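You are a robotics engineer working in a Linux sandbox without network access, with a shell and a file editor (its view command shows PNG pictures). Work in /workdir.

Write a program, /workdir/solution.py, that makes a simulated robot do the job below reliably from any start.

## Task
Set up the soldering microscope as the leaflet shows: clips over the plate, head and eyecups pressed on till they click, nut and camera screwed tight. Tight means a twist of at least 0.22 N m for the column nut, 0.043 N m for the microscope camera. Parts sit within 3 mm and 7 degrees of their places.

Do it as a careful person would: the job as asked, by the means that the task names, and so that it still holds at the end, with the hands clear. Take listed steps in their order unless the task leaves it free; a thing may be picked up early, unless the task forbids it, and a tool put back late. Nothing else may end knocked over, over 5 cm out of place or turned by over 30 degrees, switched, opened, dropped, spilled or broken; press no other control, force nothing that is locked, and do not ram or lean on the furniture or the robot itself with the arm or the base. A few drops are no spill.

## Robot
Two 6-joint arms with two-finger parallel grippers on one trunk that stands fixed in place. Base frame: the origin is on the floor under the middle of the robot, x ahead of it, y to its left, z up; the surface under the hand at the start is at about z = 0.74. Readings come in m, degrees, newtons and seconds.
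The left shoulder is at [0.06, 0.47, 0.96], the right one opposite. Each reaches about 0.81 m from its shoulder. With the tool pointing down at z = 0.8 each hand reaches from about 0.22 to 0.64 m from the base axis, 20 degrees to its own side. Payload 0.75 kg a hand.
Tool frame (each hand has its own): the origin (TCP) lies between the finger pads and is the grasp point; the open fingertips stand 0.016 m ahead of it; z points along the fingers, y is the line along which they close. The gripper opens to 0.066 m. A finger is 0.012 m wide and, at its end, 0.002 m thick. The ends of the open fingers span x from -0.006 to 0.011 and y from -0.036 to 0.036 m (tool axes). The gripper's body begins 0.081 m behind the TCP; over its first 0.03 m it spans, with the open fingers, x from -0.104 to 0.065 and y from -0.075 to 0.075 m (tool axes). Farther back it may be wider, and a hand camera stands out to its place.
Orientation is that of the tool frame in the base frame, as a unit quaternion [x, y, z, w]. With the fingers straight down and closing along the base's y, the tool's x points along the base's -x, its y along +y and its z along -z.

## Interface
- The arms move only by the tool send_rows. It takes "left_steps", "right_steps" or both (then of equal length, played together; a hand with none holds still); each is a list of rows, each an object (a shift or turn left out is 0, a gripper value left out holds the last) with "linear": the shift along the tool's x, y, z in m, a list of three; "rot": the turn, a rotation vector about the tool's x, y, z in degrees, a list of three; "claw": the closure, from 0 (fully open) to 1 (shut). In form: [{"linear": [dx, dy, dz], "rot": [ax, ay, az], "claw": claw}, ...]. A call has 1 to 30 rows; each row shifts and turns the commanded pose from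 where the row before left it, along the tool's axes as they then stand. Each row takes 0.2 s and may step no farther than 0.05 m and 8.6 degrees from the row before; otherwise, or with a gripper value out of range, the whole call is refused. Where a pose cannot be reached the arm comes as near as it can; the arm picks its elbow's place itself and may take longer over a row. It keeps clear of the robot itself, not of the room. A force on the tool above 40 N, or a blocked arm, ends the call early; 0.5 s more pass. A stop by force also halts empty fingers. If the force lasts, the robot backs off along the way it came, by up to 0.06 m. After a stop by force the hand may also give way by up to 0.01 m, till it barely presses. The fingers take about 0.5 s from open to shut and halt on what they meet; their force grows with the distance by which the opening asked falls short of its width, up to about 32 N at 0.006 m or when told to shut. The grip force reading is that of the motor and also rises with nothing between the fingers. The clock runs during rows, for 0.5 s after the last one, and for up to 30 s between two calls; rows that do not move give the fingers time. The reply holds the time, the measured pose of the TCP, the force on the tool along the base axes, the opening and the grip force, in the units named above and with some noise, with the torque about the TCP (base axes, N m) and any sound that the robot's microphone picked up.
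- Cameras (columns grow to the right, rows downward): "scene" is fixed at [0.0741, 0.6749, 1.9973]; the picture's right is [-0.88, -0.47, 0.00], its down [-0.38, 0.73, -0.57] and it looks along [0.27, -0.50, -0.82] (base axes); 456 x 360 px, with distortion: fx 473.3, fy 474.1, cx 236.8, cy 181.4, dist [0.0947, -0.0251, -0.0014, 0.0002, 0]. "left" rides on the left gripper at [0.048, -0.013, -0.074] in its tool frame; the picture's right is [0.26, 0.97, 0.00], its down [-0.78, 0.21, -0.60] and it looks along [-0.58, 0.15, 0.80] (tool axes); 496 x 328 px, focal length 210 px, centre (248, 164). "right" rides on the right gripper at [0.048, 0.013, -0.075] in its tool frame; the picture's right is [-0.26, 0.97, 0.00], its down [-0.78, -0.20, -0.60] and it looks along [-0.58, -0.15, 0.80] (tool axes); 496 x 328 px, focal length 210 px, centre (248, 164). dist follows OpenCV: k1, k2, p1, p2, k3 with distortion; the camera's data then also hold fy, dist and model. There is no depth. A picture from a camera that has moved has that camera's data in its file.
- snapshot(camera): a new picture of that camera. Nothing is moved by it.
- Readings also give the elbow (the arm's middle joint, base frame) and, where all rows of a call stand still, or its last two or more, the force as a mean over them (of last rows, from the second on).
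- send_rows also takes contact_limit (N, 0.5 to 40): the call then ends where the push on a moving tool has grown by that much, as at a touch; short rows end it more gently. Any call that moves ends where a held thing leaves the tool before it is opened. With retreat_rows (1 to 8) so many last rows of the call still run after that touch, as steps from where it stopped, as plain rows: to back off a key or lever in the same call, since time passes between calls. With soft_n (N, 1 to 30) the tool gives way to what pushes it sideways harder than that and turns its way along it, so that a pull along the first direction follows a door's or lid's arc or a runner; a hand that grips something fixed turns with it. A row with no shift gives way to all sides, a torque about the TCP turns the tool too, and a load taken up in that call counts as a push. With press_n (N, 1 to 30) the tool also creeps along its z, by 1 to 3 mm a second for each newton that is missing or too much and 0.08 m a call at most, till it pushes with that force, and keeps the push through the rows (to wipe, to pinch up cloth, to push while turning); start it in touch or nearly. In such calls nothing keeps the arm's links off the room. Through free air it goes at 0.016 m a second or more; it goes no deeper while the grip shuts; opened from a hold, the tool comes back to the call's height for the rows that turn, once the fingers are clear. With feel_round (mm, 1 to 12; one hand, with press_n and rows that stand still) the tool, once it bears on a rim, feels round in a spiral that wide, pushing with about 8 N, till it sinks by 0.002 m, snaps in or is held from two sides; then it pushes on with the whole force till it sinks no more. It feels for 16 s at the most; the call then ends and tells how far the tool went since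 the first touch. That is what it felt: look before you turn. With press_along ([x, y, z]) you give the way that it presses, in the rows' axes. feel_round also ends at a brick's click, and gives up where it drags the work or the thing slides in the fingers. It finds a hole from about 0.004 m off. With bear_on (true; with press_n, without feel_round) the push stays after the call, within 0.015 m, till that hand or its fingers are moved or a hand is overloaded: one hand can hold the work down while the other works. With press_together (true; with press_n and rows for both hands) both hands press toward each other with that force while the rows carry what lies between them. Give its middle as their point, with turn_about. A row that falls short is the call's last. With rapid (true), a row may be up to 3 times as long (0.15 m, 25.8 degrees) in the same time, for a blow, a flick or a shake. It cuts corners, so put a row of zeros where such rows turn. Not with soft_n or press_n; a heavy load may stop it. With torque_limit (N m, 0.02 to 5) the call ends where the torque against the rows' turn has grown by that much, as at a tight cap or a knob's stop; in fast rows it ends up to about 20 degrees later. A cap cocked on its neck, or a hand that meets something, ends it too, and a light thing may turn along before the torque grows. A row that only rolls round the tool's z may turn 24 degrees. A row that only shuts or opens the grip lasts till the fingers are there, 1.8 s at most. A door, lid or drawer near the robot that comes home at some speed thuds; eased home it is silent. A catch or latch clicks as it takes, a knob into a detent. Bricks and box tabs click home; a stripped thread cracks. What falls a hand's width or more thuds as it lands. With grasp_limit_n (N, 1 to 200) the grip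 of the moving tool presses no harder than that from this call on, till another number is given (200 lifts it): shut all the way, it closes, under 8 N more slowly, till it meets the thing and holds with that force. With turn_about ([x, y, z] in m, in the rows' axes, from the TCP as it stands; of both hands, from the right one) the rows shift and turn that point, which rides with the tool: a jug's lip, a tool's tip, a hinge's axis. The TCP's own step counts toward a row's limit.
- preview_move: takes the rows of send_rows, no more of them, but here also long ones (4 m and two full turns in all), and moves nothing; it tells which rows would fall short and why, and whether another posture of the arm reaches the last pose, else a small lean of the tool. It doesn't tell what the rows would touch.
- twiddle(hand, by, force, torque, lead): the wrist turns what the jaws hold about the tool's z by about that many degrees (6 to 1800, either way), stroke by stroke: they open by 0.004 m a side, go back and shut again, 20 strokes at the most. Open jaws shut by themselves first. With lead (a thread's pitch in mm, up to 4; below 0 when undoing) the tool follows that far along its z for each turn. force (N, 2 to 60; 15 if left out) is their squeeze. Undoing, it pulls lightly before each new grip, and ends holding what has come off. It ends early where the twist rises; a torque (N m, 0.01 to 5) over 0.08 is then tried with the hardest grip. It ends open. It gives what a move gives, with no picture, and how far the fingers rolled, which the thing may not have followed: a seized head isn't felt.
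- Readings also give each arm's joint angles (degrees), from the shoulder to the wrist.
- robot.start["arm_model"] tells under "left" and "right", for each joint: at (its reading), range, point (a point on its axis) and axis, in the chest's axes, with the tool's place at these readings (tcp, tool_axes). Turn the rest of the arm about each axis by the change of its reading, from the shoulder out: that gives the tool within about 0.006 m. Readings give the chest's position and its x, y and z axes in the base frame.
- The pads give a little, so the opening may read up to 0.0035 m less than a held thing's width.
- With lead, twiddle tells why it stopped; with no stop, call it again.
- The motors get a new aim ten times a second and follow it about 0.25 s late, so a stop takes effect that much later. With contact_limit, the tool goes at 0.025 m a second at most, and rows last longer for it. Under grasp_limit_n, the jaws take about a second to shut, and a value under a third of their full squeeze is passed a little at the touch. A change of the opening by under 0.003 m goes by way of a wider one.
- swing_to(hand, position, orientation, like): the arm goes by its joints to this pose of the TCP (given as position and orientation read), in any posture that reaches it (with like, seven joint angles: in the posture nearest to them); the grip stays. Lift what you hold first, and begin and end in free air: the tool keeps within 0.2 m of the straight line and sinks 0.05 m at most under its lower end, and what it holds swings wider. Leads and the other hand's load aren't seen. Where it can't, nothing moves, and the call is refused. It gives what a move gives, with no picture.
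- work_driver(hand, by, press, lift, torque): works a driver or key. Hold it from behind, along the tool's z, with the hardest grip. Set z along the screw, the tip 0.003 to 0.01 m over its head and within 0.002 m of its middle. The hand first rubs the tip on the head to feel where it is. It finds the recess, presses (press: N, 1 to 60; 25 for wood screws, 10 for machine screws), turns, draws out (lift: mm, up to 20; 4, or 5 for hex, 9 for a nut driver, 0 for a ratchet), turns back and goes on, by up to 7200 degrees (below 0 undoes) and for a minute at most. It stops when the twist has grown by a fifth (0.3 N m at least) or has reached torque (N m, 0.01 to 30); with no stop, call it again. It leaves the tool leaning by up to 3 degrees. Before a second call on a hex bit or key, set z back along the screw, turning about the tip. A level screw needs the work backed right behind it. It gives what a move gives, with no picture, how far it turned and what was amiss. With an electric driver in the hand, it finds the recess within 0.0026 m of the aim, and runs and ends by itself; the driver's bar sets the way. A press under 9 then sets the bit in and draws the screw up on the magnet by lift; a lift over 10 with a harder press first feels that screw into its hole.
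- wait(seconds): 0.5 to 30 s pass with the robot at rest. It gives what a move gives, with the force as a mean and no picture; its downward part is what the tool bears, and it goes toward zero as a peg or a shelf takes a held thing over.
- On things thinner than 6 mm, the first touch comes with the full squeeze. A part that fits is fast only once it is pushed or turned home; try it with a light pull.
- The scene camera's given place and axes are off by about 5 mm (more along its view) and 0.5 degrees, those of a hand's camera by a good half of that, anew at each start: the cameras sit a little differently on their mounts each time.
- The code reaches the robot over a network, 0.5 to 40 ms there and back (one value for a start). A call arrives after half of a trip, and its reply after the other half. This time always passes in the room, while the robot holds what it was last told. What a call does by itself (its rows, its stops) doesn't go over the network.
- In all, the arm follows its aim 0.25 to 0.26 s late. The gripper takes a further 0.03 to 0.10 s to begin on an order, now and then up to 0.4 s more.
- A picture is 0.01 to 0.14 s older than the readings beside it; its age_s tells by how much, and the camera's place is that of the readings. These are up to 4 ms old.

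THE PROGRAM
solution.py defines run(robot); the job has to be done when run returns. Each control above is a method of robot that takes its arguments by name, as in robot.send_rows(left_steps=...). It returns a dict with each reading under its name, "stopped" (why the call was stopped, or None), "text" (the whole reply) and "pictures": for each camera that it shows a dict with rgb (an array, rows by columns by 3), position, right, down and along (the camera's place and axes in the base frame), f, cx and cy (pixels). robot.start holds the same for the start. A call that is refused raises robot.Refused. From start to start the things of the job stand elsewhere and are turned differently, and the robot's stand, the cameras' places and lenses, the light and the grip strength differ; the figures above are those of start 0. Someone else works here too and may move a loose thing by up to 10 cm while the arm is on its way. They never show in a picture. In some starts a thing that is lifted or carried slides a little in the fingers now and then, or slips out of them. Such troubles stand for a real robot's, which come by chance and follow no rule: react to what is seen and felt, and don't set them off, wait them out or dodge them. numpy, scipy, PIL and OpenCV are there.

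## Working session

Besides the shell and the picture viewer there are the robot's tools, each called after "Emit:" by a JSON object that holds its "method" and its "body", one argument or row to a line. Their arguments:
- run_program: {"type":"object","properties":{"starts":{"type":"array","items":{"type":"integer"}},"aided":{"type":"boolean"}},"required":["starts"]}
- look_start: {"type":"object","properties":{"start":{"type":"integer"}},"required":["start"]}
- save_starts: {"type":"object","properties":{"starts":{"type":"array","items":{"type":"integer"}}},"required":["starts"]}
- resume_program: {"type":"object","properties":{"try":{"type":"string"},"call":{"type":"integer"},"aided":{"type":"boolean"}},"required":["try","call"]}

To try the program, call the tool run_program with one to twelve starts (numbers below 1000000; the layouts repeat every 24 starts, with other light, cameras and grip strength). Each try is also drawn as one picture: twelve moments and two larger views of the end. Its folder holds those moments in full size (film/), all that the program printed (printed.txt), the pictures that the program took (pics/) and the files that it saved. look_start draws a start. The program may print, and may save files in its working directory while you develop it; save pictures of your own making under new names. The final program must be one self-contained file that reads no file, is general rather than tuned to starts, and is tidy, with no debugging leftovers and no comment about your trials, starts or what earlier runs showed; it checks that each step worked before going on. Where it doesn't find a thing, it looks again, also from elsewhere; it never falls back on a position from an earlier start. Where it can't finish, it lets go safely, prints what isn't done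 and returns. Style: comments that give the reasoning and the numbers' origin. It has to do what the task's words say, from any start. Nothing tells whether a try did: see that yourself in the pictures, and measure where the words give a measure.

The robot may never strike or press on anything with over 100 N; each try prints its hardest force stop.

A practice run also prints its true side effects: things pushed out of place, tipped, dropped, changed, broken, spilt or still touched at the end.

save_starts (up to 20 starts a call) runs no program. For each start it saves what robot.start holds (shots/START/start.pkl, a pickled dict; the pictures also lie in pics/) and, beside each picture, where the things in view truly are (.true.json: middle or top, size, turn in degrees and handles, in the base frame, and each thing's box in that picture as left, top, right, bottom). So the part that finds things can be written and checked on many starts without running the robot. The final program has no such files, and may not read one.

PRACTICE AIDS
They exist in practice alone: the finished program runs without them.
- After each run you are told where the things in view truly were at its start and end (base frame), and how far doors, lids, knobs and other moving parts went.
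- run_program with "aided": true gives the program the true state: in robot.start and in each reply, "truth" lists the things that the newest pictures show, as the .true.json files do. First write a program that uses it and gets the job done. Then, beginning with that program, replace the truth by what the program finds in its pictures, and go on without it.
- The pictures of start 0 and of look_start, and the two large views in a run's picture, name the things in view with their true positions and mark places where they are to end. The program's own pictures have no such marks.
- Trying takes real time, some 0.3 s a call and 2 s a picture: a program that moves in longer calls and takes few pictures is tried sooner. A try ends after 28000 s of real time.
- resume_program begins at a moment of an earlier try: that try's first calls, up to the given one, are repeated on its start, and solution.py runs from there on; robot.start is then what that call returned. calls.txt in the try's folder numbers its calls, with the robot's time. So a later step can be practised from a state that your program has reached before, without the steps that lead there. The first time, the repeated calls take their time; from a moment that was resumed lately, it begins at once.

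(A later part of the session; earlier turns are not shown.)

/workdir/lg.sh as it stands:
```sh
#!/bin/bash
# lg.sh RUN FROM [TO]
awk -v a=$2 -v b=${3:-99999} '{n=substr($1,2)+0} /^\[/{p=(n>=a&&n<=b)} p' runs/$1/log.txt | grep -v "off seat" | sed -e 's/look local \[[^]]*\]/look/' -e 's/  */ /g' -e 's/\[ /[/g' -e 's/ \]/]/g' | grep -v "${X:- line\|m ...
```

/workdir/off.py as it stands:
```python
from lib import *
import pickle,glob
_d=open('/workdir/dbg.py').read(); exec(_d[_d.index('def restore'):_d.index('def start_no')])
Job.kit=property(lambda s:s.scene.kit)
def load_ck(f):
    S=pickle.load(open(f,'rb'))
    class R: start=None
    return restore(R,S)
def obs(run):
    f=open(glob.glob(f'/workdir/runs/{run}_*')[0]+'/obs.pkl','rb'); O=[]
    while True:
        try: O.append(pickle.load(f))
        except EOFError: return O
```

View /workdir/v/a1.jpg

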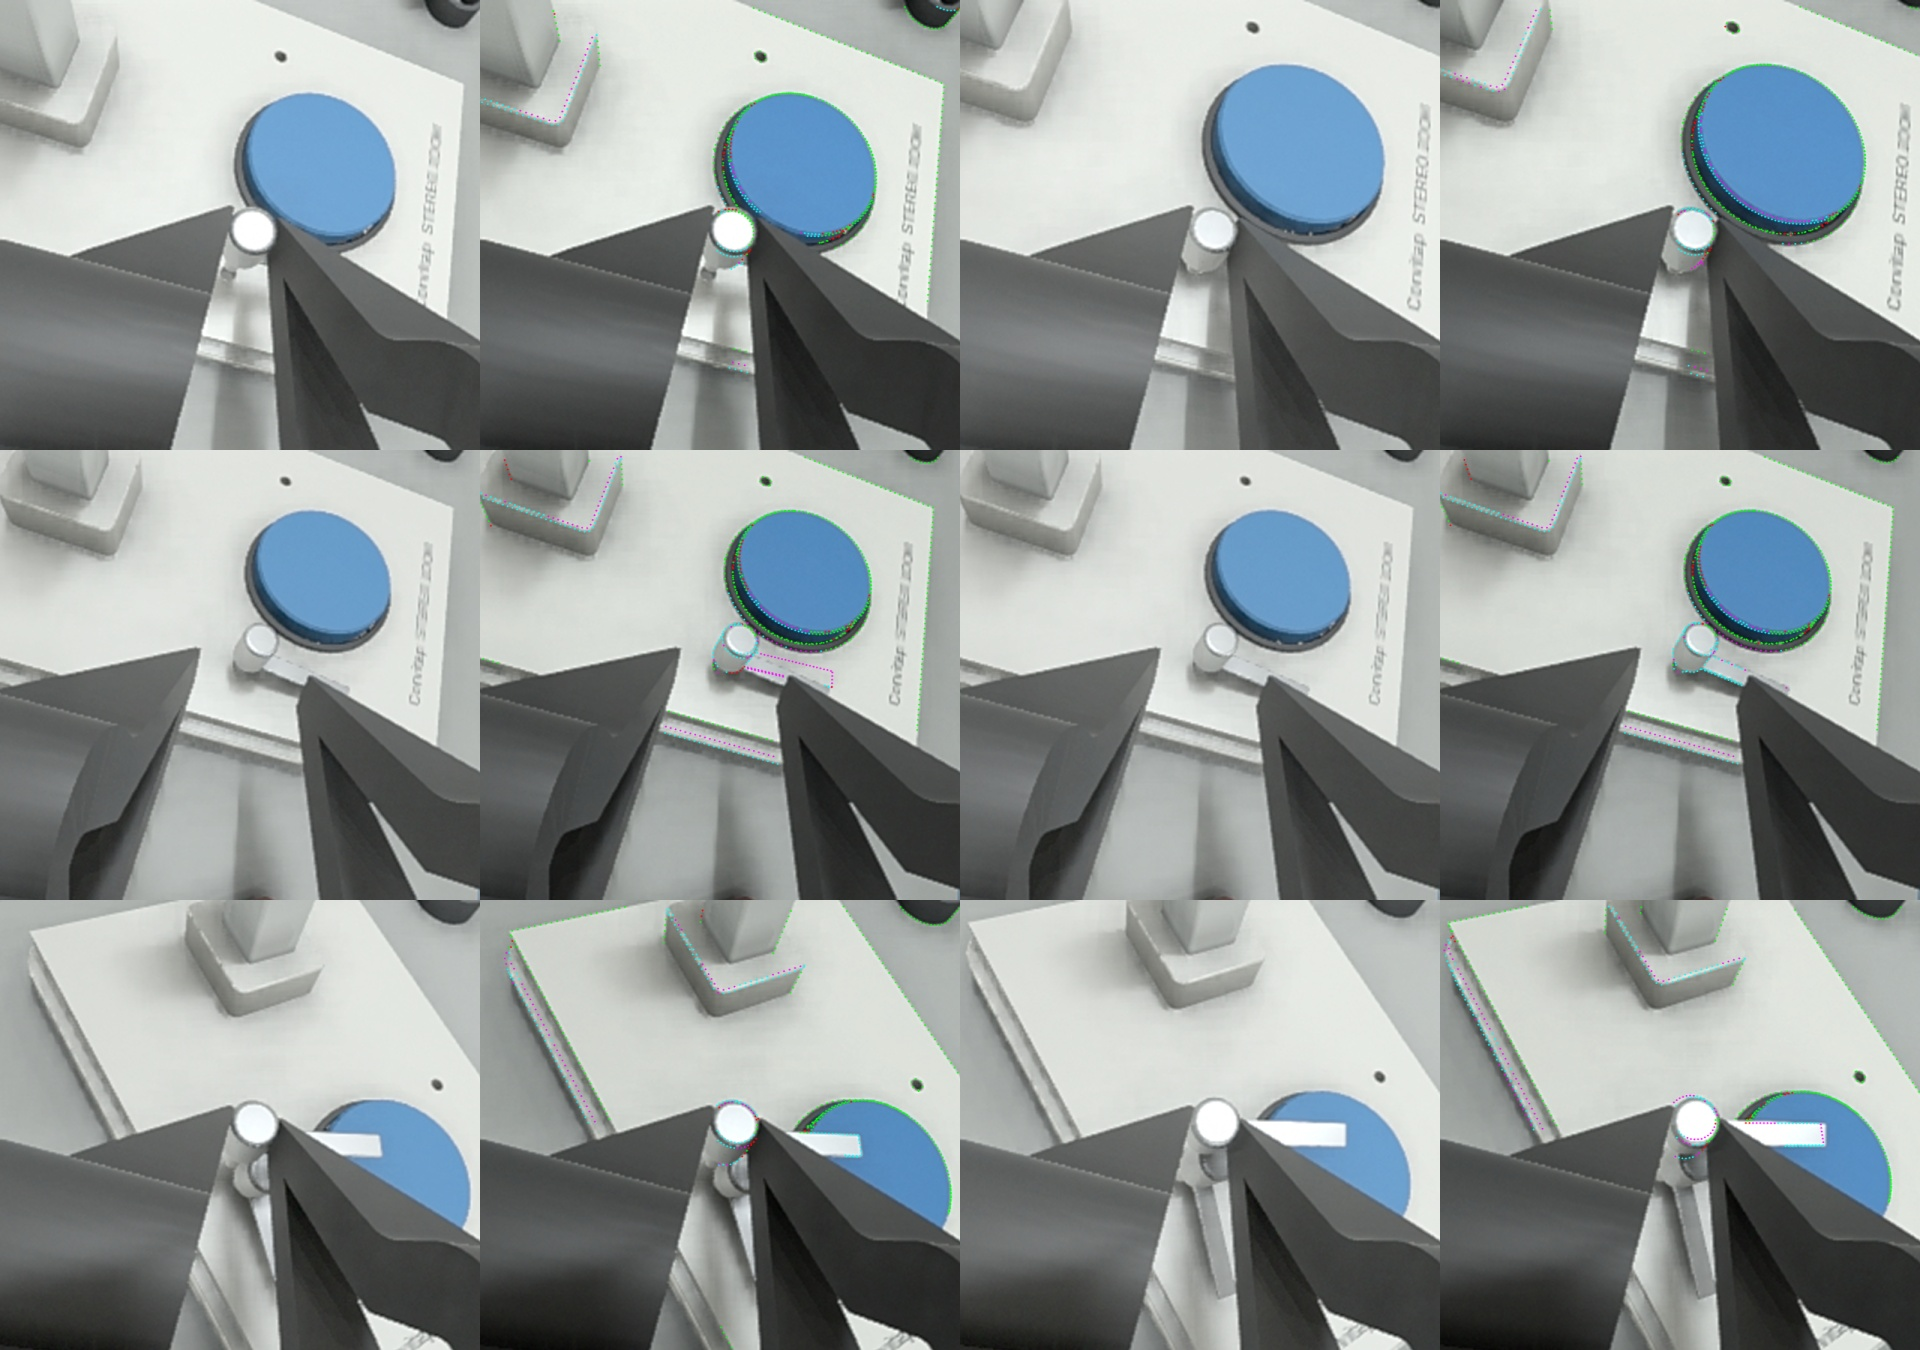

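View /workdir/v/a2.jpg

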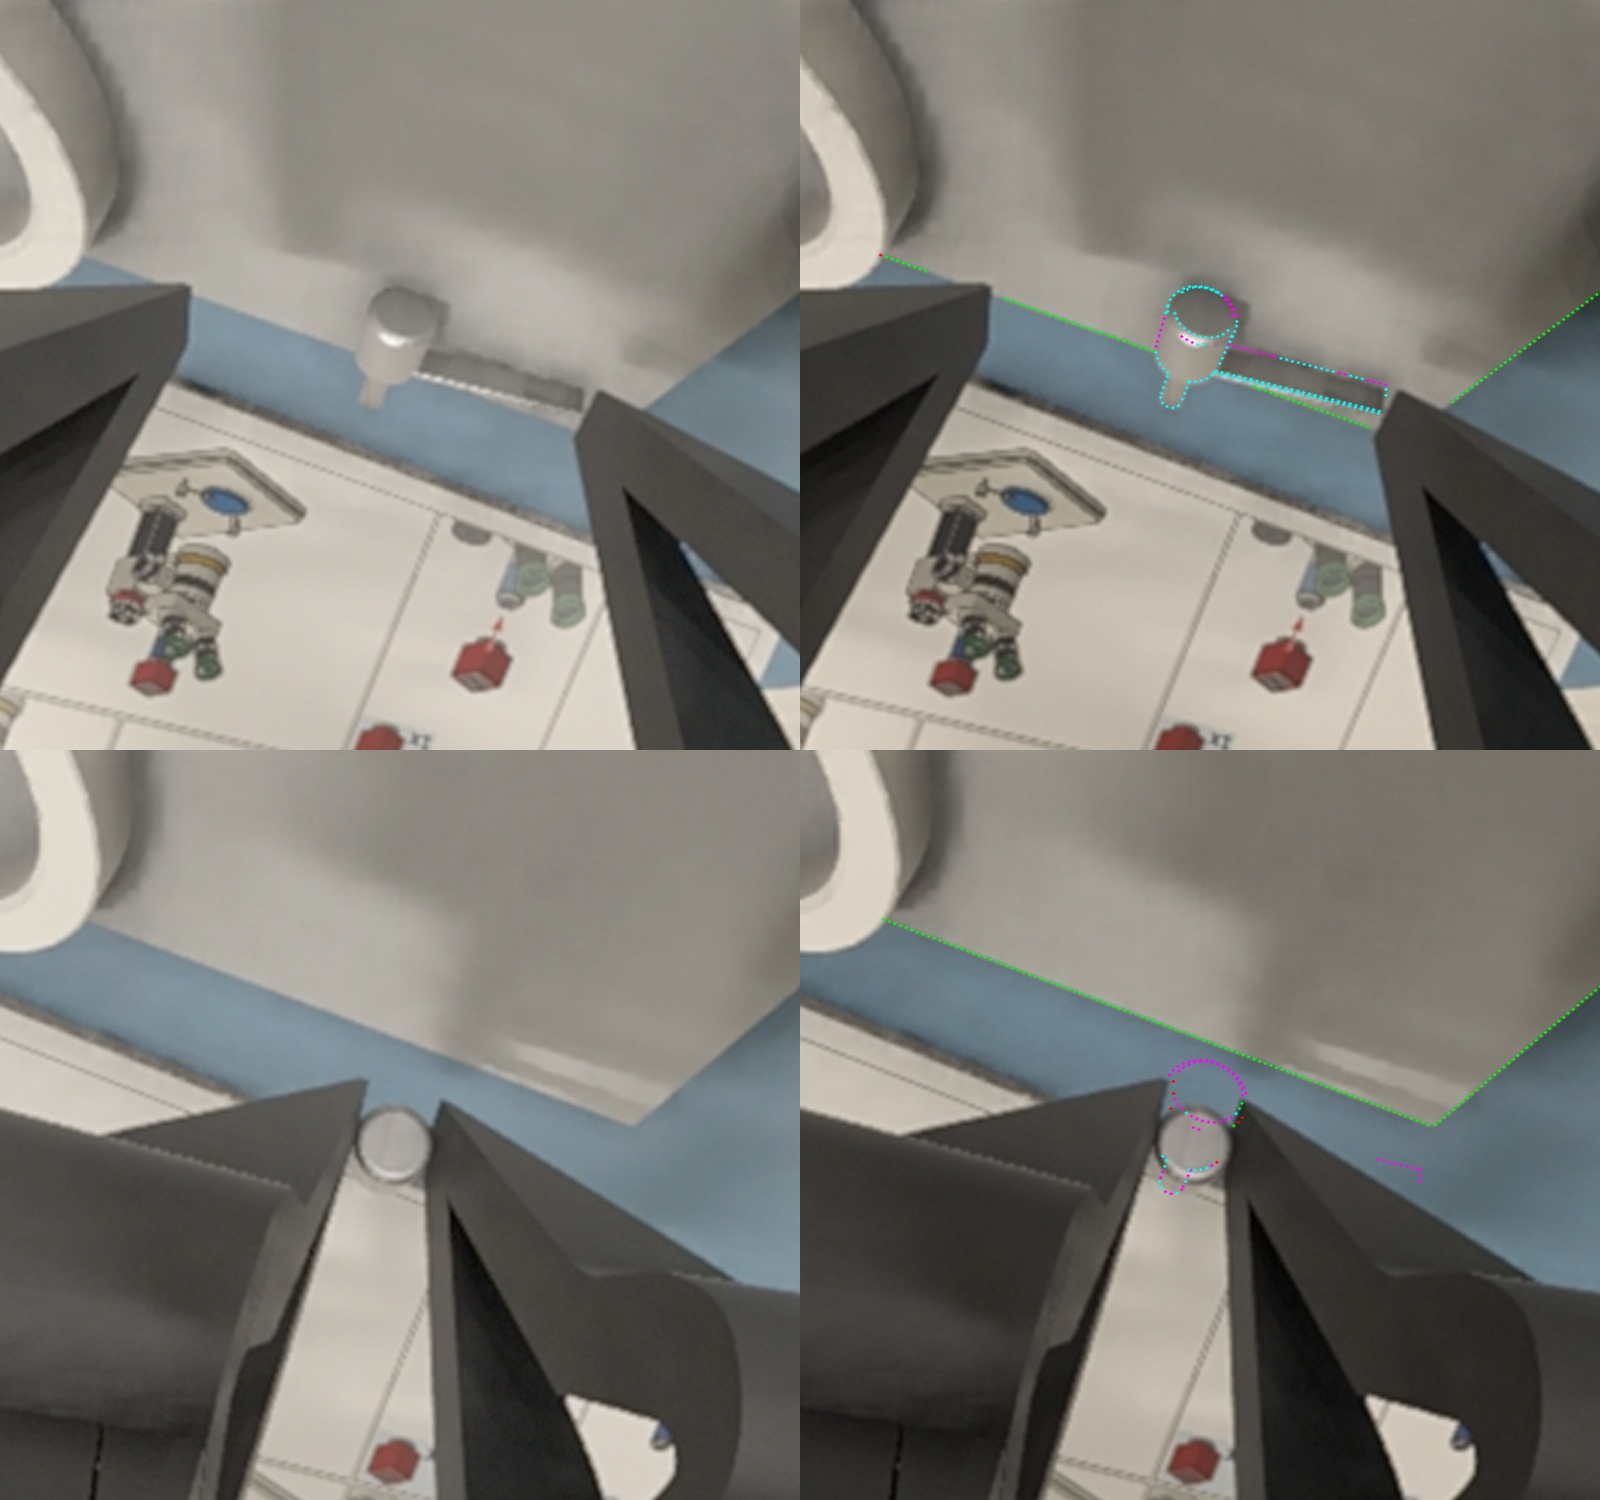

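```bash
cd /workdir; W=190 ./lg.sh 057_start32 110 202; W=190 ./lg.sh 057_start32 384 409
```

```text
[110] look stand [-0. 0.4 0.1] 0.78 | stage plate 0.74/284 d[-0.5 0.3 1. -1.5 -0. -0.7] truth-me [0.3 -0.8 -0.8] tilt 0/2
[110] settle stage plate [0.5 1. 1.5 0.]
[110] CHECKPOINT stage plate real 398s cpu 63s
[110] PLAN stage clip left cost 7.5 lean -50 rank 0 final False 8s
[114] look stand [0. 0.4 0.1] 0.85 | stage clip 0.08/128 d[2.9 -0.8 -0.8 -1.3 0. -5.6] truth-me [37.4 14.8 -2.6] tilt 90/80
[115] look stand [0.1 0.4 0.1] 0.85 | stage clip 0.13/112 d[5.2 -2.6 -3.4 4.2 -0.6 -1.4] truth-me [42.9 16.1 1.5] tilt 90/79
[115] PRINT Trying again: the stage clip is not where it was.
[132] PLAN stage clip left cost 7.3 lean 60 rank 0 final False 10s
[133] grip 37.0 -> 36.9 0.0 [0. -0.1 0.4 -0. 0.3 -0.]
[137] look stand [0.1 0.4 0.1] 0.00 | stage clip 0.59/148 d[0.6 0.1 -0. -0. 0. -2.2] truth-me [0.2 -0.4 -0.3] tilt 90/90
[139] look stand [0.1 0.4 0.1] 0.00 | stage clip 0.54/324 d[-0.1 0.4 0. 0.2 0. 0.8] truth-me [0.1 -0.7 -0.2] tilt 90/90
[140] look stand [0.1 0.4 0.1] 0.00 | stage clip 0.62/315 d[0.7 1. -2.2 0.6 4.5 1.6] truth-me [-1. -1. 0.8] tilt 90/91
[141] grip 25.0 -> 24.7 0.1 [0.9 -0. 0.4 0. -0.1 -0.1]
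[148] grip 0.0 -> 11.7 24.4 [0.1 -0.1 -0.3 -0.1 -0.1 0.2]
[150] look stand [0.1 0.4 0.1] 0.00 | held 0.76/171 d[1. 0.4 0.1 -1.1 4.9 1.9] truth-me [-0.9 -0.9 0.3] tilt 90/96
[153] look stand [0. 0.2 0.] 0.91 | held 0.60/173 d[-0.4 -0.3 -0.7 0.4 -0.6 -0.6] truth-me [-0.4 -0.1 0.] tilt 7/1
[155] look stand [0. 0.1 -0.] 0.82 | held 0.65/171 d[-0. -0.1 -0.1 -0. 0.5 0.1] truth-me [-0.3 0. 0.4] tilt 6/1
[157] touch() h 19.1 -> 3.3 off [-0. -0.1 -0.1 -0.1 -0.1] F [-4.7 1.9 3.9]
[157] enter() h 19.1 -> 3.3 off [-0. -0.1 -0.1 -0.1 -0.1] F [-4.7 1.9 3.9]
[159] look stand [0.1 -0.1 -0.] 0.82 | held 0.76/148 d[-0.4 -0.2 -0.2 0.6 0.6 -1.2] truth-me [-0.5 -0.2 0.] tilt 5/1
[159] lower() h 3.3 -> 1.2 off [-0. -0.5 0.3 1.2 0.4] F [-7.9 5.1 16.1]
[160] grip 29.0 -> 28.7 0.1 [0.2 0.1 -0.3 0.1 -0.2 -0.2]
[163] look stand [0.1 -0.2 0.] 0.78 | stage clip 0.41/139 d[-0.9 -0.8 0.2 -4.6 -0.9 -0.1] truth-me [-0.3 -0.7 -1.2] tilt 7/4
[164] look stand [0.1 -0.3 0.] 0.78 | stage clip 0.77/141 d[0.2 -0.6 0.1 -6.2 -5.5 1.9] truth-me [0. -0.7 0.4] tilt 7/7
[164] PLAN stage clip left cost 7.9 lean 50 rank 0 final False 4s
[167] grip 66.0 -> 65.7 0.0 [1. 0.7 0.8 0. -0.1 0.]
[168] look stand [0.1 -0.3 0.] 0.00 | stage clip 0.46/136 d[-0.6 0.9 -0. -0.1 -0. 3.8] truth-me [0.8 -2.9 -0.2] tilt 90/90
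[169] look stand [0.1 -0.3 0.] 0.00 | stage clip 0.51/135 d[-0.7 0.7 -0.6 -1.5 -0.5 3.9] truth-me [0.8 -2.7 -0.1] tilt 90/90
[170] look stand [0.1 -0.3 0.] 0.00 | stage clip 0.67/127 d[1.2 1.1 -4.7 8.8 -10. -1.1] truth-me [-0.3 -1.2 2.2] tilt 90/77
[172] look stand [0.1 -0.3 0.] 0.00 | stage clip 0.51/299 d[-1.2 -1.2 -0.1 0. -0. 1.7] truth-me [0.6 -0.7 -0.2] tilt 90/90
[173] look stand [0.1 -0.3 0.] 0.00 | stage clip 0.64/272 d[0.2 0. -0.3 -0.6 -1.1 0.4] truth-me [-0.5 -1.4 2.] tilt 90/76
[174] grip 29.0 -> 28.7 0.1 [-0.1 -0. -0.2 0.1 -0.1 -0.]
[177] grip 0.0 -> 11.9 25.3 [-0.1 0.2 0. 0.1 0. 0.1]
[179] look stand [0.1 -0.3 0.] 0.00 | held 0.55/168 d[1.8 -0.1 0.7 -0.7 9.7 1.8] truth-me [-0.1 -0.4 -0.1] tilt 89/86
[182] look stand [0.1 -0.4 0.] 0.78 | held 0.71/191 d[0.6 -0.3 -1.6 0.6 0.9 0.9] truth-me [-0.7 -1. 0.3] tilt 3/2
[184] look stand [0.1 -0.4 -0.] 0.82 | held 0.22/174 d[-0.8 0.4 -0.4 -0.3 0.3 0.9] truth-me [2.6 4.3 3.7] tilt 30/2
[185] look stand [0.1 -0.4 -0.1] 0.79 | held 0.50/178 d[-2.3 -0.1 -1.8 -2.2 -11.5 6.5] truth-me [3.2 5.8 2.4] tilt 31/14
[187] touch() h 29.2 -> 13.6 off [3. -5.4 -1.3 -0.1 1.] F [2.4 2.1 29.3]
[188] stir(3.0, 0.002) h 13.6 -> 14.2 off [-0.6 -2.1 0.1 -0.8 -1.3] F [-0.7 -1.3 10.7]
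[190] look stand [-0. -0.4 -0.] 0.75 | held 0.21/145 d[0.5 -0.4 0.6 -0.3 0.9 0.6] truth-me [6. 7.3 2.5] tilt 80/1
[191] look stand [-0.1 -0.3 -0.] 0.75 | held 0.41/159 d[-3. 0.1 -3.2 -4.2 19.9 7.8] truth-me [0.1 4.4 -0.] tilt 80/21
[193] touch() h 21.1 -> 9.6 off [-4.1 -4.8 -0.4 0.9 -0.1] F [-10. 2.8 27.3]
[194] stir(3.5, 0.0025) h 9.6 -> 5.2 off [-6. -3.7 0.4 -0.8 -2.6] F [-9.1 -1.6 19.6]
[194] enter() h 29.2 -> 5.2 off [-6. -3.7 0.4 -0.8 -2.6] F [-9.1 -1.6 19.6]
[196] look stand [-0.1 -0.2 0.1] 0.57 | held 0.26/98 d[-0.6 -0.1 -0.4 0.7 -1.1 -1.] truth-me [9.2 3.9 3.3] tilt 13/3
[197] look stand [-0.1 -0.1 0.2] 0.56 | held 0.31/100 d[0.6 -0.1 2.1 5. 12.4 -7.8] truth-me [9.6 1.5 3.8] tilt 13/16
[197] lower() h 5.2 -> -2.0 off [-9.8 -0.3 15.6 0.6 -2.1] F [-8.8 1.5 22.5]
[198] grip 29.0 -> 29.2 0.1 [-0. 2.5 -3.9 0.6 -0.4 -0.3]
[201] look stand [0.1 -0.1 0.] 0.70 | stage clip 0.24/91 d[-1.3 0.9 1.5 0. -0.1 3.1] truth-me [15.1 11.6 -1.7] tilt 7/16
[202] look stand [0.2 -0.2 0.] 0.69 | stage clip 0.26/99 d[-4.8 3.2 6.4 4.6 -3.1 -0.2] truth-me [19.4 9.7 -6.] tilt 7/20
[202] PRINT Trying again: the stage clip is not where it was.
[384] PLAN stage clip left cost 6.5 lean -135 rank 1 final False 4s
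[388] look stand [0.3 0.1 0.] 0.75 | stage clip 0.76/101 d[-0.4 -0.7 -0.2 0.9 -0.4 -0.8] truth-me [0.6 0.8 -0.3] tilt 180/179
[390] look stand [0.4 0. 0.1] 0.69 | stage clip 0.71/217 d[0.5 0.3 -0.4 0.2 0.2 0.1] truth-me [0.1 0.5 -0.] tilt 180/179
[391] grip 37.0 -> 36.8 0.0 [0. 0.2 -0.1 -0. 0. -0.]
[394] grip 0.0 -> 4.0 25.0 [0.1 0.2 0. 0. 0. -0.]
[396] look stand [0.4 0. 0.1] 0.77 | held 0.75/86 d[-0.7 -0. -0.9 0.3 3.1 0.1] truth-me [-0.1 0.1 0.7] tilt 179/178
[400] look stand [0.4 0. 0.1] 0.63 | held 0.67/83 d[-0.2 -0. 0.3 0.1 -0.8 0.2] truth-me [-0.1 0.1 -0.] tilt 92/91
[402] look stand [0.4 0. 0.1] 0.66 | held 0.70/84 d[-0. 0. 0. -0. -0.1 0.1] truth-me [0. -0.1 0.2] tilt 91/90
[404] look stand [0.4 0. 0.] 0.68 | held 0.68/83 d[-0.1 0.1 0.1 -0.1 0. -0.1] truth-me [-0.9 -1.1 -0.3] tilt 92/90
[404] lower() h 9.7 -> -0.0 off [1.7 0.4 -0.2 0. 0.] F [-6.7 3.5 8.7]
[405] grip 29.0 -> 29.0 0.1 [0.6 -0.5 0.4 0. -0.3 -0.3]
[408] look stand [0.3 -0. 0.1] 0.71 | stage clip 0.03/106 d[-1.1 -0.1 -0.6 0.8 -0.8 -0.6] truth-me [43.1 -54.1 -15.7] tilt 180/90
[409] look stand [0.2 -0. 0.1] 0.70 | stage clip 0.05/110 d[4.5 -4.6 3.4 12.3 9.4 -15.] truth-me [43.4 -51.3 -16.1] tilt 180/105
[409] PRINT Trying again: the stage clip is not where it was.
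```

```bash
cd /workdir; W=190 ./lg.sh 057_start39 112 170; echo ...;  W=190 ./lg.sh 057_start39 322 411
```

```text
[112] look stand [0.1 0.4 0.] 0.86 | stage plate 0.85/291 d[-0.8 0.6 1.1 -1.4 -1.8 -0.2] truth-me [0.9 -0.6 -0.8] tilt 0/2
[112] settle stage plate [0.8 1. 2.1 0.]
[112] CHECKPOINT stage plate real 384s cpu 64s
[112] PLAN stage clip left cost 4.0 lean 90 rank 1 final False 20s
[113] grip 37.0 -> 36.9 0.1 [0.7 -0.7 2.2 0. -0.3 -0.]
[116] look stand [-0.1 0.2 0.] 0.54 | stage clip 0.76/142 d[1.3 -0.5 -0. 0. -0. 1.1] truth-me [-0.1 -0.4 -0.2] tilt 90/90
[118] look stand [-0.3 0.1 -0.] 0.65 | stage clip 0.79/248 d[0.1 -0.6 -0.1 -0. -0. 0.3] truth-me [-0.2 0.1 -0.2] tilt 90/90
[119] grip 22.0 -> 22.0 0.1 [0.2 -0.1 -0.2 -0.1 -0. 0.]
[123] grip 0.0 -> 3.5 24.9 [-0. -0. 0. 0. 0. 0.]
[125] look stand [-0.3 0. -0.] 0.55 | held 0.34/30 d[-0.1 -0. -0. 0.1 0.1 -0.1] truth-me [-0.5 -0.4 0.6] tilt 89/90
[126] look stand [-0.4 -0.1 -0.] 0.58 | held 0.45/12 d[-0.2 -0. -2.1 2.1 -9.1 -1.7] truth-me [-0.9 -1.3 -3.7] tilt 89/81
[129] look stand [-0.4 -0.1 -0.] 0.00 | held 0.73/30 d[-0.1 0. -0.4 0.2 0.1 0.2] truth-me [-0.9 -0.1 0.2] tilt 89/90
[131] look stand [-0.4 -0.1 -0.] 0.00 | held 0.72/29 d[0. 0. -0. 0. -0. 0.1] truth-me [-0.1 -0.5 0.3] tilt 89/90
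[133] look stand [-0.4 -0.1 -0.] 0.00 | held 0.66/30 d[-0. 0. -0.1 0. -0.2 0.1] truth-me [-0.5 -0.4 0.2] tilt 89/90
[133] lower() h 12.5 -> -0.4 off [0.6 0.3 -0.1 -0.2 -0.3] F [-1.3 -0.1 7.3]
[134] grip 29.0 -> 28.3 0.2 [-0.2 0.1 0.1 -0.1 0.1 -0.]
[137] look stand [-0.4 -0.1 -0.] 0.00 | stage clip 0.84/119 d[0.3 0.2 -0. 0. 0. -0.5] truth-me [-0.6 -0.7 -0.2] tilt 90/90
[137] PLAN stage clip left cost 6.8 lean 50 rank 0 final True 3s
[140] grip 66.0 -> 65.7 0.2 [0.5 -0.1 0.3 0. -0.1 -0.1]
[141] look stand [-0.4 -0.1 -0.] 0.00 | stage clip 0.83/140 d[-0.4 0.2 0.1 0.1 -0.1 0.5] truth-me [-0.4 -0.7 -0.3] tilt 90/90
[143] look stand [-0.4 -0.1 -0.] 0.00 | stage clip 0.85/308 d[0.1 0. 0. 0.1 -0. -0.] truth-me [-0.4 -0.8 -0.3] tilt 90/90
[144] grip 25.0 -> 25.7 0.0 [0.2 -0.1 0.1 0. -0.2 -0.1]
[148] grip 0.0 -> 11.4 24.5 [-0.6 4.1 0.1 0.1 0.1 0.4]
[150] look stand [-0.4 -0.1 -0.] 0.00 | held 0.72/170 d[0.1 -0.1 1.1 0.1 12.9 0.1] truth-me [0.2 -1.3 -2.9] tilt 89/103
[153] look stand [-0.3 -0. 0.] 0.87 | held 0.57/170 d[-0. -0.2 0.6 -0.4 2.2 0.8] truth-me [1.1 -1.4 1.9] tilt 14/2
[155] look stand [-0.2 0.1 0.1] 0.90 | held 0.59/167 d[0. -0.5 0. -0. 0.1 -0.] truth-me [1.4 -0.4 2.3] tilt 16/1
[157] touch() h 18.1 -> 7.3 off [0.3 -0.1 0.1 -0.3 -0.2] F [-3. 5.3 8.8]
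[158] stir(3.0, 0.002) h 7.3 -> 5.6 off [-1.5 3.7 0.6 0.8 0.7] F [-2. 3.8 -3.4]
[158] enter() h 18.1 -> 5.6 off [-1.5 3.7 0.6 0.8 0.7] F [-2. 3.8 -3.4]
[160] look stand [-0.2 0. 0.1] 0.85 | held 0.48/123 d[-0.6 0.9 -0.7 -0.6 0.8 1.4] truth-me [5.1 -1.4 1.] tilt 25/2
[161] stir(3, 0.001, 3) h 5.1 -> 1.6 off [-1.8 2.7 0.1 1.1 0.6] F [-2. 5.3 6.6]
[163] look stand [-0.1 -0. 0.1] 0.73 | held 0.46/144 d[-0.6 -0. -0.3 -0.3 -0.1 0.7] truth-me [8.9 -2.8 4.7] tilt 41/1
[163] lower() h 5.6 -> 1.2 off [1.3 0.9 0.5 -0.8 0.3] F [-3.3 5.3 9.1]
[164] grip 29.0 -> 28.9 0.1 [0.3 0.8 -1.5 0.3 0.3 -0.1]
[167] look stand [-0.1 0.1 0.2] 0.82 | stage clip 0.36/127 d[-0.1 -1.1 1.3 1.2 1.1 -0.6] truth-me [7.9 1.5 1.5] tilt 90/2
[167] settle stage clip [1.3 2.5 1.7 -0.4]
[168] look stand [0. 0.2 0.2] 0.81 | stage clip 0.19/107 d[-0. -0.3 -1.1 -0.1 -0. -0.4] truth-me [9.4 1. 4.7] tilt 90/0
[169] look stand [0.1 0.2 0.2] 0.84 | stage clip 0.36/127 d[0.2 -0.2 -0.1 -0.1 0.8 -0.5] truth-me [7.6 1.6 1.5] tilt 90/2
[170] look stand [0.1 0.2 0.2] 0.85 | stage clip 0.42/76 d[-3.7 1.4 -13. -8.4 5.6 3.2] truth-me [9. -2.1 11.6] tilt 90/9
[170] PRINT Trying again: the stage clip is not where it was.
...
[322] look stand [0.2 -0.1 -0.] 0.76 | held 0.67/56 d[-0. 0.1 -0. 0.1 0.3 0.] truth-me [-0.7 0. 0.9] tilt 1/0
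[322] lower() h 4.9 -> 0.8 off [0.4 -0.1 0.2 0.1 0.1] F [-1.1 0.6 10.4]
[323] grip 29.0 -> 28.7 0.1 [0.3 -0.2 0.1 0. -0.2 0.]
[326] look stand [0.2 -0.1 -0.] 0.74 | stage clip 0.83/86 d[-0.9 -0.2 -0.3 0.6 0.9 -1.2] truth-me [0.2 0.2 1.2] tilt 1/1
[326] settle stage clip [0.5 0.5 1.3 -1.]
[329] look stand [0.2 -0.1 0.] 0.77
[329] POINT stage clip best 0 0.63 at0 0.63 turned by -0 now -1.0 [-117.0, -27.0]
[329] CHECKPOINT stage clip real 637s cpu 94s
[329] PLAN stage clip left cost 7.5 lean -90 rank 1 final False 7s
[332] grip 66.0 -> 65.6 0.0 [0.2 -0.4 0.1 -0.1 -0.1 0.2]
[333] look stand [0.3 -0.1 -0.] 0.83 | stage clip 0.20/120 d[-0.5 -2. 0.5 0.6 -0.2 -1.5] truth-me [-8.2 1.5 -3.5] tilt 1/93
[334] look stand [0.4 -0.1 -0.] 0.82 | stage clip 0.21/120 d[0.7 -1.6 -0.4 -2.3 -0.6 -4.] truth-me [-8.9 0. -3.] tilt 1/94
[334] PRINT Trying again: the stage clip is not where it was.
[358] PLAN stage clip left cost 7.6 lean -75 rank 0 final False 7s
[361] look stand [0.5 -0.2 0.] 0.84 | stage clip 0.80/88 d[0.1 1.4 -0. -0.1 -0. 0.2] truth-me [-0.1 -0.7 -0.2] tilt 90/90
[363] look stand [0.5 -0.3 0.] 0.85 | stage clip 0.75/187 d[0.1 -0.2 -0. -0.2 -0.1 0.] truth-me [-0.2 -0.5 -0.2] tilt 90/90
[364] grip 25.0 -> 25.7 0.0 [0.5 -0.1 -0.3 -0. -0.1 0.]
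[367] grip 0.0 -> 11.5 24.8 [0.2 -0.1 0.1 0. 0. -0.]
[369] look stand [0.5 -0.4 0.] 0.86 | held 0.85/105 d[-0. 0.2 -0.2 -0.2 -0.8 0.] truth-me [-0.5 -0.5 0.4] tilt 90/91
[372] look stand [0.6 -0.4 0.] 0.79 | held 0.74/101 d[0.1 -0. -0.3 0.3 0.6 -0.3] truth-me [-0.7 -0.2 -0.5] tilt 89/90
[374] look stand [0.6 -0.4 0.] 0.00 | held 0.79/103 d[0.1 0. 0. 0.2 -0.1 -0.2] truth-me [-0.8 -0.3 -0.4] tilt 90/90
[376] look stand [0.6 -0.4 0.] 0.00 | held 0.83/105 d[-0. 0. 0. -0.2 -0.1 0.3] truth-me [-0.9 -0.8 0.1] tilt 90/90
[376] lower() h 12.0 -> 1.0 off [2.9 0.8 0.3 -0.7 0.1] F [-11. -3. 9.]
[377] grip 22.0 -> 21.2 0.1 [-0.1 -2.1 2.2 -0.3 0.4 0.1]
[380] look stand [0.6 -0.4 0.] 0.72 | stage clip 0.82/126 d[-0.7 -0.9 0. -0.1 0. 0.2] truth-me [-0.2 -0.8 -0.3] tilt 90/90
[380] PLAN stage clip left cost 4.4 lean 50 rank 0 final True 1s
[383] grip 66.0 -> 66.1 0.1 [-0.5 -0.1 -0.2 0.1 -0. 0.1]
[384] look stand [0.6 -0.4 0.] 0.00 | stage clip 0.80/135 d[-0.1 -0.1 -0. 0. 0. 0.2] truth-me [-0.1 -0.6 -0.2] tilt 90/90
[386] look stand [0.6 -0.4 0.] 0.00 | stage clip 0.83/290 d[0. -0.1 -0. 0. 0. -0.1] truth-me [-0.1 -0.5 -0.2] tilt 90/90
[387] grip 29.0 -> 29.0 0.1 [1.4 0.4 -0.3 0.1 -0.3 0.1]
[392] grip 0.0 -> 11.4 24.5 [1. -0.2 0.8 0.1 -0.3 -0.1]
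[394] look stand [0.6 -0.4 0.] 0.00 | held 0.87/154 d[-0.3 0.3 -0.7 0.4 0.2 -0.5] truth-me [-0.5 -0.5 -0.2] tilt 90/90
[398] look stand [0.5 -0.3 0.] 0.86 | held 0.84/161 d[0.6 0.1 -0.4 -0.3 -1.2 -0.6] truth-me [0.6 -0.3 -0.7] tilt 1/1
[400] look stand [0.3 -0. -0.] 0.85 | held 0.91/164 d[-0. -0.1 -0.1 -0.1 0. -0.] truth-me [1. -0.4 -0.4] tilt 1/0
[402] touch() h 19.1 -> 3.3 off [-0.8 0.3 0. 0.2 0.3] F [-2.4 7.5 4.1]
[402] enter() h 19.1 -> 3.3 off [-0.8 0.3 0. 0.2 0.3] F [-2.4 7.5 4.1]
[404] look stand [0.3 0. -0.1] 0.84 | held 0.86/141 d[-0.1 -0. 0.1 -0.1 1.1 0.6] truth-me [1.1 -0.3 -0.1] tilt 2/1
[404] lower() h 3.3 -> 1.5 off [-0.9 -0.7 0. 1.2 -0.4] F [-5.4 11.2 10.4]
[405] grip 29.0 -> 28.4 0.1 [-0.3 -0.7 -1. -0.1 0. -0.2]
[408] look stand [0.1 0.1 -0.1] 0.81 | stage clip 0.81/117 d[-0.2 -0.1 -0.3 -1.6 0.1 -0.7] truth-me [1.2 0.3 0.6] tilt 1/2
[408] settle stage clip [1.3 1.3 2. -1.1]
[411] look stand [0.1 -0.1 0.1] 0.83
[411] POINT stage clip best 0 0.64 at0 0.64 turned by 0 now -1.1 [-155.0, 61.0]
[411] CHECKPOINT stage clip real 733s cpu 113s
[411] PLAN long spacer left cost 2.3 lean 30 rank 0 final True 0s
```

```bash
cd /workdir; cat src/e_vision.py; cat t27.py
```

```text
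# ---------------------------------------------------------------- fitting shapes to pictures

class View:
    """A picture without distortion and the camera's pose. `near` holds what rides with the
    camera (fingers, a held part), at poses in the camera's axes."""

    def __init__(self, picture):
        self.f = float(picture["f"])
        self.centre = np.array([picture["cx"], picture["cy"]], float) - 0.5   # pixel middles at whole numbers
        rgb = np.ascontiguousarray(picture["rgb"])
        if picture.get("dist") is not None:
            K = np.array([[self.f, 0, self.centre[0]], [0, self.f, self.centre[1]], [0, 0, 1]])
            lens = K.copy()
            lens[1, 1] = picture.get("fy", self.f)
            rgb = cv2.undistort(rgb, lens, np.array(picture["dist"], float), None, K)
        self.rgb = rgb
        self.size = np.array(rgb.shape[1::-1])
        axes = np.array([picture["right"], picture["down"], picture["along"]], float).T
        self.T = pose(Rotation.from_matrix(axes).as_matrix(), picture["position"])
        self.near, self.prior, self.info = [], self.T.copy(), None

    def smooth(self, sigma):
        return cv2.GaussianBlur(self.rgb.astype(np.float32), (0, 0), sigma)

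    def pixels(self, local):
        return local[..., :2] / np.maximum(local[..., 2:], 1e-4) * self.f + self.centre

    def project(self, points):
        return self.pixels(apply(inv(self.T), points))

    def rays(self, uv):
        return np.concatenate([(uv - self.centre) / self.f, np.ones(uv.shape[:-1] + (1,))], -1)

    def inside(self, uv, border=2):
        return ((uv >= border) & (uv <= self.size - 1 - border)).all(-1)

    def placed(self, things):
        """Each thing in sight, with its pose in the camera's axes."""
        back = inv(self.T)
        listed = [(t, back @ t.T) for t in things if t not in self.near] + [(t, t.T) for t in self.near]
        cone = np.arctan(np.linalg.norm(self.size) / 2 / self.f)
        middles = np.array([apply(M, t.shape.middle) for t, M in listed]).reshape(-1, 3)
        off = np.hypot(middles[:, 0], middles[:, 1]) * np.cos(cone) - middles[:, 2] * np.sin(cone)
        return [pair for pair, o in zip(listed, off) if o < pair[0].shape.radius]


def lookup(image, uv):
    flat = uv.reshape(-1, 2).astype(np.float32)
    width = 1024                                # remap takes no more than 32767 rows or columns
    grid = np.resize(flat, (len(flat) // width + 1, width, 2)) if len(flat) else np.zeros((1, 1, 2), np.float32)
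    out = cv2.remap(image, grid, None, cv2.INTER_LINEAR, borderMode=cv2.BORDER_REPLICATE)
    return out.reshape((-1,) + image.shape[2:])[:len(flat)].reshape(uv.shape[:-1] + image.shape[2:])


def shade(colours, upward):
    """The room's light comes from above: sides show about 0.7 of a top's brightness."""
    lit = np.array(colours, float)
    lit[..., :3] *= (0.68 + np.where(upward > 0, 0.32, 0.2) * upward)[..., None]
    return lit


def cast(view, placed, uv):
    """What each pixel should show: depth, shaded colour and the index into `placed` (-1: nothing known)."""
    depth, colour, which = np.full(len(uv), np.inf), np.zeros((len(uv), 4)), np.full(len(uv), -1)
    if not len(uv) or not placed:
        return depth, colour, which
    low, high = uv.min(0), uv.max(0)
    gathered = []
    for k, (thing, M) in enumerate(placed):
        shape = thing.shape
        middle = apply(M, shape.middle)
        if middle[2] > 1.5 * shape.radius:
            span = 2 * view.f * shape.radius / (middle[2] - shape.radius)
            if (view.pixels(middle) + span < low).any() or (view.pixels(middle) - span > high).any():
                continue
        normals, vertices = shape.normals @ M[:3, :3].T, apply(M, shape.vertices)
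        front = (normals * vertices[shape.quads[:, 0]]).sum(1) < 0
        gathered.append((vertices[shape.quads[front]], normals[front], shape.colours[front], np.full(front.sum(), k)))
    if not gathered:
        return depth, colour, which
    corners, normals, colours, owner = (np.concatenate(part) for part in zip(*gathered))
    # Faces and pixels meet in cells of 4 px, so that each face is tried on few pixels only.
    flat = view.pixels(corners)
    first = np.floor((np.maximum(flat.min(1), low) - low) / 4).astype(int)
    last = np.floor((np.minimum(flat.max(1), high) - low) / 4).astype(int)
    cell = ((uv - low) // 4).astype(int)
    columns, rows = cell.max(0) + 1
    key = cell[:, 1] * columns + cell[:, 0]
    order = np.argsort(key)
    starts = np.searchsorted(key[order], np.arange(columns * rows + 1))
    usable = (last >= first).all(1) & (corners[..., 2].max(1) > 0.005)
    face, row = spread(np.where(usable, last[:, 1] - first[:, 1] + 1, 0))
    begin = starts[(first[face, 1] + row) * columns + first[face, 0]]
    run, step = spread(starts[(first[face, 1] + row) * columns + last[face, 0] + 1] - begin)
    face, pixel = face[run], order[begin[run] + step]
    rays, sides = view.rays(uv), np.cross(corners, np.roll(corners, -1, 1))
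    for side in range(4):
        within = np.einsum("ij,ij->i", sides[face, side], rays[pixel]) <= 1e-14
        face, pixel = face[within], pixel[within]
    far = (normals * corners[:, 0]).sum(1)[face] / (np.einsum("ij,ij->i", normals[face], rays[pixel]) - 1e-15)
    order = np.argsort(-far)
    order = order[far[order] > 0]
    face, pixel = face[order], pixel[order]
    depth[pixel], which[pixel] = far[order], owner[face]
    colour[pixel] = shade(colours[face], normals[face] @ view.T[2, :3])
    return depth, colour, which


class Outline:
    """Points on the visible edges of some things, with the step in colour expected across each."""

    def __init__(self, view, things, wanted, spacing=2.5, most=450):
        placed = view.placed(things)
        parts = [(np.zeros((0, 3)), np.zeros((0, 3)), np.zeros(0, int), np.zeros(0, int))]
        for k, (thing, M) in enumerate(placed):
            if thing in wanted:
                points, tangents = self.along_edges(view, thing.shape, M, spacing, most)
                parts.append((points, tangents, np.full(len(points), k), np.full(len(points), wanted.index(thing))))
        points, tangents, own, owner = (np.concatenate(part) for part in zip(*parts))
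        uv = view.pixels(points)
        way = unit(view.pixels(points + 1e-4 * tangents) - uv)
        normal = np.c_[way[:, 1], -way[:, 0]]
        depth, colour, which = cast(view, placed, np.vstack([uv, uv + 1.2 * normal, uv - 1.2 * normal]))
        depth, colour, which = depth.reshape(3, -1), colour.reshape(3, -1, 4), which.reshape(3, -1)
        unknown = (which[1:] < 0).any(0)
        step = (colour[1, :, :3] - colour[2, :, :3]) / (colour[1:, :, :3].mean((0, 2)) + 25)[:, None]
        size = np.linalg.norm(step, axis=1) / np.sqrt(3)
        shiny = colour[1:, :, 3].any(0)
        # Something nearer right beside an edge would be taken for it.
        crowded = ((depth[1:] < points[:, 2] - 12 * MM) & (which[1:] != own)).any(0)
        keep = ((depth[0] > points[:, 2] - 1.5 * MM) & view.inside(uv, 3) & ~crowded & (which[1:] == own).any(0)
                & ((size > 0.08) | unknown | (shiny & (which[1] != which[2]))))
        self.sure = (~unknown & (size > np.where(shiny, 0.5, 0.25)))[keep]
        self.size = np.where(unknown, 0.3, size)[keep]
        self.points, self.uv, self.normal = points[keep], uv[keep], normal[keep]
        # A shadow can reverse the step in brightness, but not that between two different hues.
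        hues = unit(colour[1, :, :3] + 1) - unit(colour[2, :, :3] + 1)
        self.hue = (unit(hues) * (np.linalg.norm(hues, axis=1, keepdims=True) > 0.25))[keep]
        self.step, self.owner = unit(step[keep]), owner[keep]

    @staticmethod
    def along_edges(view, shape, M, spacing, most):
        vertices = apply(M, shape.vertices)
        front = ((shape.normals @ M[:3, :3].T) * vertices[shape.quads[:, 0]]).sum(1) < 0
        a, b = front[shape.edges[:, 2]], front[shape.edges[:, 3]]
        shown = (a != b) | (shape.sharp & a)
        edges, spans = shape.edges[shown], shape.spans[shown]
        start, way = vertices[edges[:, 0]], vertices[edges[:, 1]] - vertices[edges[:, 0]]
        ends = start[:, None] + way[:, None] * spans[..., None]
        uv = view.pixels(ends)
        length = np.linalg.norm(uv[:, 1] - uv[:, 0], axis=1) * ((ends[..., 2] > 0.015).all(1) & view.inside(uv).any(1))
        total = np.r_[0, np.cumsum(length)]
        marks = np.arange(spacing / 2, total[-1], max(spacing, total[-1] / (3 * most)))
        piece = np.searchsorted(total, marks) - 1
        u = spans[piece, 0] + (marks - total[piece]) / length[piece] * (spans[piece, 1] - spans[piece, 0])
        return start[piece] + way[piece] * u[:, None], unit(way[piece])

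    def response(self, change, level):
        """How much a change of colour per pixel (..., points, 3) looks like the expected edge."""
        change = change / (level[..., None] + 25) / np.sqrt(3)
        size = np.linalg.norm(change, axis=-1)
        by_hue = np.where(self.hue.any(1), np.minimum(size, 5 * (change * self.hue).sum(-1)), -1)
        return np.where(self.sure, np.maximum((change * self.step).sum(-1), by_hue), size)

    def search(self, view, reach):
        """The three best edges across each point: their offsets in px and how credible each is."""
        s = np.arange(-reach - 1, reach + 1.1, 0.5)
        line = self.uv + s[:, None, None] * self.normal
        side = np.c_[-self.normal[:, 1], self.normal[:, 0]]
        image = view.smooth(0.6)
        profile = sum(lookup(image, line + k * side) for k in (-1, 0, 1)) / 3
        r = self.response(profile[2:] - profile[:-2], profile[np.abs(s) < 2.1].mean((0, 2)))
        before, here, after = r[:-2], r[1:-1], r[2:]
        # A sharp step spreads over about two pixels; weak ones must still stand out of the grain.
        full = np.clip(0.3 * self.size, 0.07, 0.25)
        credit = np.clip((here - 0.018) / full, 0, 1.5) * (here >= before) * (here > after)
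        credit *= view.inside(line[2:-2], 1)
        offsets = s[2:-2, None] + 0.25 * (after - before) / np.maximum(2 * here - before - after, 1e-6)
        best = np.argsort(-credit, axis=0)[:3]
        credit = np.take_along_axis(credit, best, 0)
        return np.where(credit > 0, np.take_along_axis(offsets, best, 0), 0).T, credit.T

    def slopes(self, view):
        """Pixels across the edge for each metre that a point moves, in the camera's axes."""
        x, y, z = self.points.T
        across = self.normal * view.f / z[:, None]
        return np.c_[across, -(across[:, 0] * x + across[:, 1] * y) / z]


def information(T, shift_mm, turn_deg, lever=np.zeros(3)):
    """Inverse covariance of a pose that is known this well along and about the axes of T;
    the shift is that of the point at `lever` from its origin."""
    info, link = np.zeros((6, 6)), np.eye(6)
    for k, sigma in enumerate((np.ones(3) * shift_mm * MM, np.ones(3) * turn_deg * DEG)):
        info[3 * k:3 * k + 3, 3 * k:3 * k + 3] = T[:3, :3] @ np.diag(sigma ** -2.0) @ T[:3, :3].T
    link[:3, 3:] = np.cross(lever, np.eye(3))
    return link.T @ info @ link


EDGE_SIGMA = 1.2        # px; well above the scatter of 0.3, since neighbouring points err together


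def fit(views, things, loose, marks=(), reaches=(6, 3, 2)):
    """Moves the things in `loose` (thing: information on its present pose; bases first) and each camera
    that has `info` until the edges of `loose` and `marks` lie on the pictures' edges.
    Returns for each of those things the share of its edge points found and their number."""
    wanted = list(loose) + [t for t in marks if t not in loose]
    unknowns = list(loose) + [v for v in views if v.info is not None]
    priors = [(t.T.copy(), loose[t]) for t in loose] + [(v.prior, v.info) for v in unknowns[len(loose):]]
    count = 6 * len(unknowns)
    if not views:
        return {thing: (0.0, 0) for thing in wanted}
    for reach in reaches:
        blocks = []
        for view in views:
            outline = Outline(view, things, wanted)
            offsets, credit = outline.search(view, reach)
            slopes, J = outline.slopes(view), np.zeros((len(offsets), count))
            for k, thing in enumerate(wanted):
                own, riding = outline.owner == k, thing in view.near
                frame = np.eye(4) if riding else view.T
                g, X = slopes[own] @ frame[:3, :3].T, apply(frame, outline.points[own])
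                mover = thing
                while mover not in loose and mover.base is not None:
                    mover = mover.base
                if mover in loose:
                    j = 6 * unknowns.index(mover)
                    J[own, j:j + 6] = np.c_[g, np.cross(X - mover.T[:3, 3], g)]
                if view.info is not None and not riding:
                    j = 6 * unknowns.index(view)
                    J[own, j:j + 6] = -np.c_[g, np.cross(X - view.T[:3, 3], g)]
            blocks.append((J, offsets, credit, np.where(outline.sure, 1.0, 0.4), outline.owner))
        J, offsets, credit, trust, owner = (np.concatenate(part) for part in zip(*blocks))
        held, pull, step = np.zeros((count, count)), np.zeros(count), np.zeros(count)
        for k, (unknown, (T, info)) in enumerate(zip(unknowns, priors)):
            held[6 * k:6 * k + 6, 6 * k:6 * k + 6] = info
            pull[6 * k:6 * k + 6] = info @ difference(T, unknown.T)
        # Each point is shared among its candidate edges and "no edge"; the sharing narrows step by step.
        for sigma in np.geomspace(reach / 2, max(0.5, reach / 6), 7) if count else ():
            like = credit * np.exp(-0.5 * ((offsets - (J @ step)[:, None]) / sigma) ** 2)
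            total = like.sum(1) + 1e-9
            weight = trust * total / (total + 0.25) / EDGE_SIGMA ** 2
            aim = (like * offsets).sum(1) / total
            step = np.linalg.solve(J.T @ (J * weight[:, None]) + held, J.T @ (weight * aim) + pull)
        for unknown, T in [(unknown, twist(unknown.T, own)) for unknown, own in zip(unknowns, step.reshape(-1, 6))]:
            unknown.T = T
    found = (np.minimum(2 * credit, 1) * (np.abs(offsets - (J @ step)[:, None]) < 0.9)).max(1)
    if count:
        spread_of = np.linalg.inv(J.T @ (J * weight[:, None]) + held)
        for k, unknown in enumerate(unknowns):
            unknown.covariance = spread_of[6 * k:6 * k + 6, 6 * k:6 * k + 6]
    return {thing: ((trust * found)[owner == k].sum() / (trust[owner == k].sum() + 3), int((owner == k).sum()))
            for k, thing in enumerate(wanted)}


def edge_scores(view, outline, motions, blur=1.3):
    """How well an outline lies on edges after each of many rigid motions in the camera's axes."""
    image = view.smooth(blur)
    across, down = (cv2.Sobel(image, cv2.CV_32F, 1 - k, k, scale=1 / 8) for k in (0, 1))
    level, trust = image.mean(2), np.where(outline.sure, 1.0, 0.4)
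    full = np.clip(0.3 * outline.size, 0.07, 0.25) / blur
    scores = []
    for M in np.array_split(motions, len(motions) * len(trust) // 150000 + 1):
        uv = view.pixels(outline.points @ M[:, :3, :3].transpose(0, 2, 1) + M[:, None, :3, 3])
        change = lookup(across, uv) * outline.normal[:, :1] + lookup(down, uv) * outline.normal[:, 1:]
        r = np.clip(outline.response(change, lookup(level, uv)) / full, -0.5, 1) * view.inside(uv)
        scores.append(r @ trust / (trust.sum() + 3))
    return np.concatenate(scores)


def aim_camera(view, things, marks, degrees):
    """Turns a camera that may point wrong by this much so that the marks fall on the picture's edges."""
    for span, step, blur in ((degrees, 1.0, 2.5), (1.5, 0.5, 1.5)):
        outline = Outline(view, things, list(marks), spacing=6, most=70)
        line = np.arange(-span, span + 0.01, step)
        turns = np.array(list(itertools.product(line, line, np.arange(-span, span + 0.01, 2 * step)))) * DEG
        motions = np.tile(np.eye(4), (len(turns), 1, 1))
        motions[:, :3, :3] = Rotation.from_rotvec(turns).as_matrix()
        scores = edge_scores(view, outline, motions, blur)
        view.T = view.T @ inv(motions[scores.argmax()])

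import sys
from off import *
src=open('vo.py').read()
import collections
R=collections.defaultdict(list)
for run in sys.argv[1:] or ('047_start16','047_start7','047_start8','047_start2'):
    sys.argv=['x',run]; g={'__name__':'x'}; exec(src,g); K=g['K']; s=int(run.split('start')[1])
    for o in g['O']:
        v,held=g['setup'](o)
        for k in o['loose']+([o['held']] if held else []):
            p=K[k]; T=[x for x in o['truth'] if x['name']==p.name]
            if not T or p.mounted: continue
            c=apply(inv(o['board']),p.middle)+stand_of(s)+[0,.001,0]; e=min(T,key=lambda x:np.linalg.norm(x['centre']-c))
            d=(e['centre']-c)/MM; ray=o['board'][:3,:3].T@unit(p.middle-v.T[:3,3])
            R[p.name,k==o['held']].append((d@ray,np.linalg.norm(d-(d@ray)*ray),s,o['n']))
    size={x['name']:x['size'] for o in g['O'] for x in o['truth']}
for k in sorted(R):
    a=np.array(R[k]); print(f"{k[0]:20s} held {k[1]:d} n {len(a):3d} along med {np.median(a[:,0]):5.1f} q10 {np.quantile(a[:,0],.1):5.1f} q90 {np.quantile(a[:,0],.9):5.1f} across med {np.median(a[:,1]):4.1f} q90 {np.quantile(a[:,1],.9):4.1f}",np.array(size.get(k[0],0))*1000)
```

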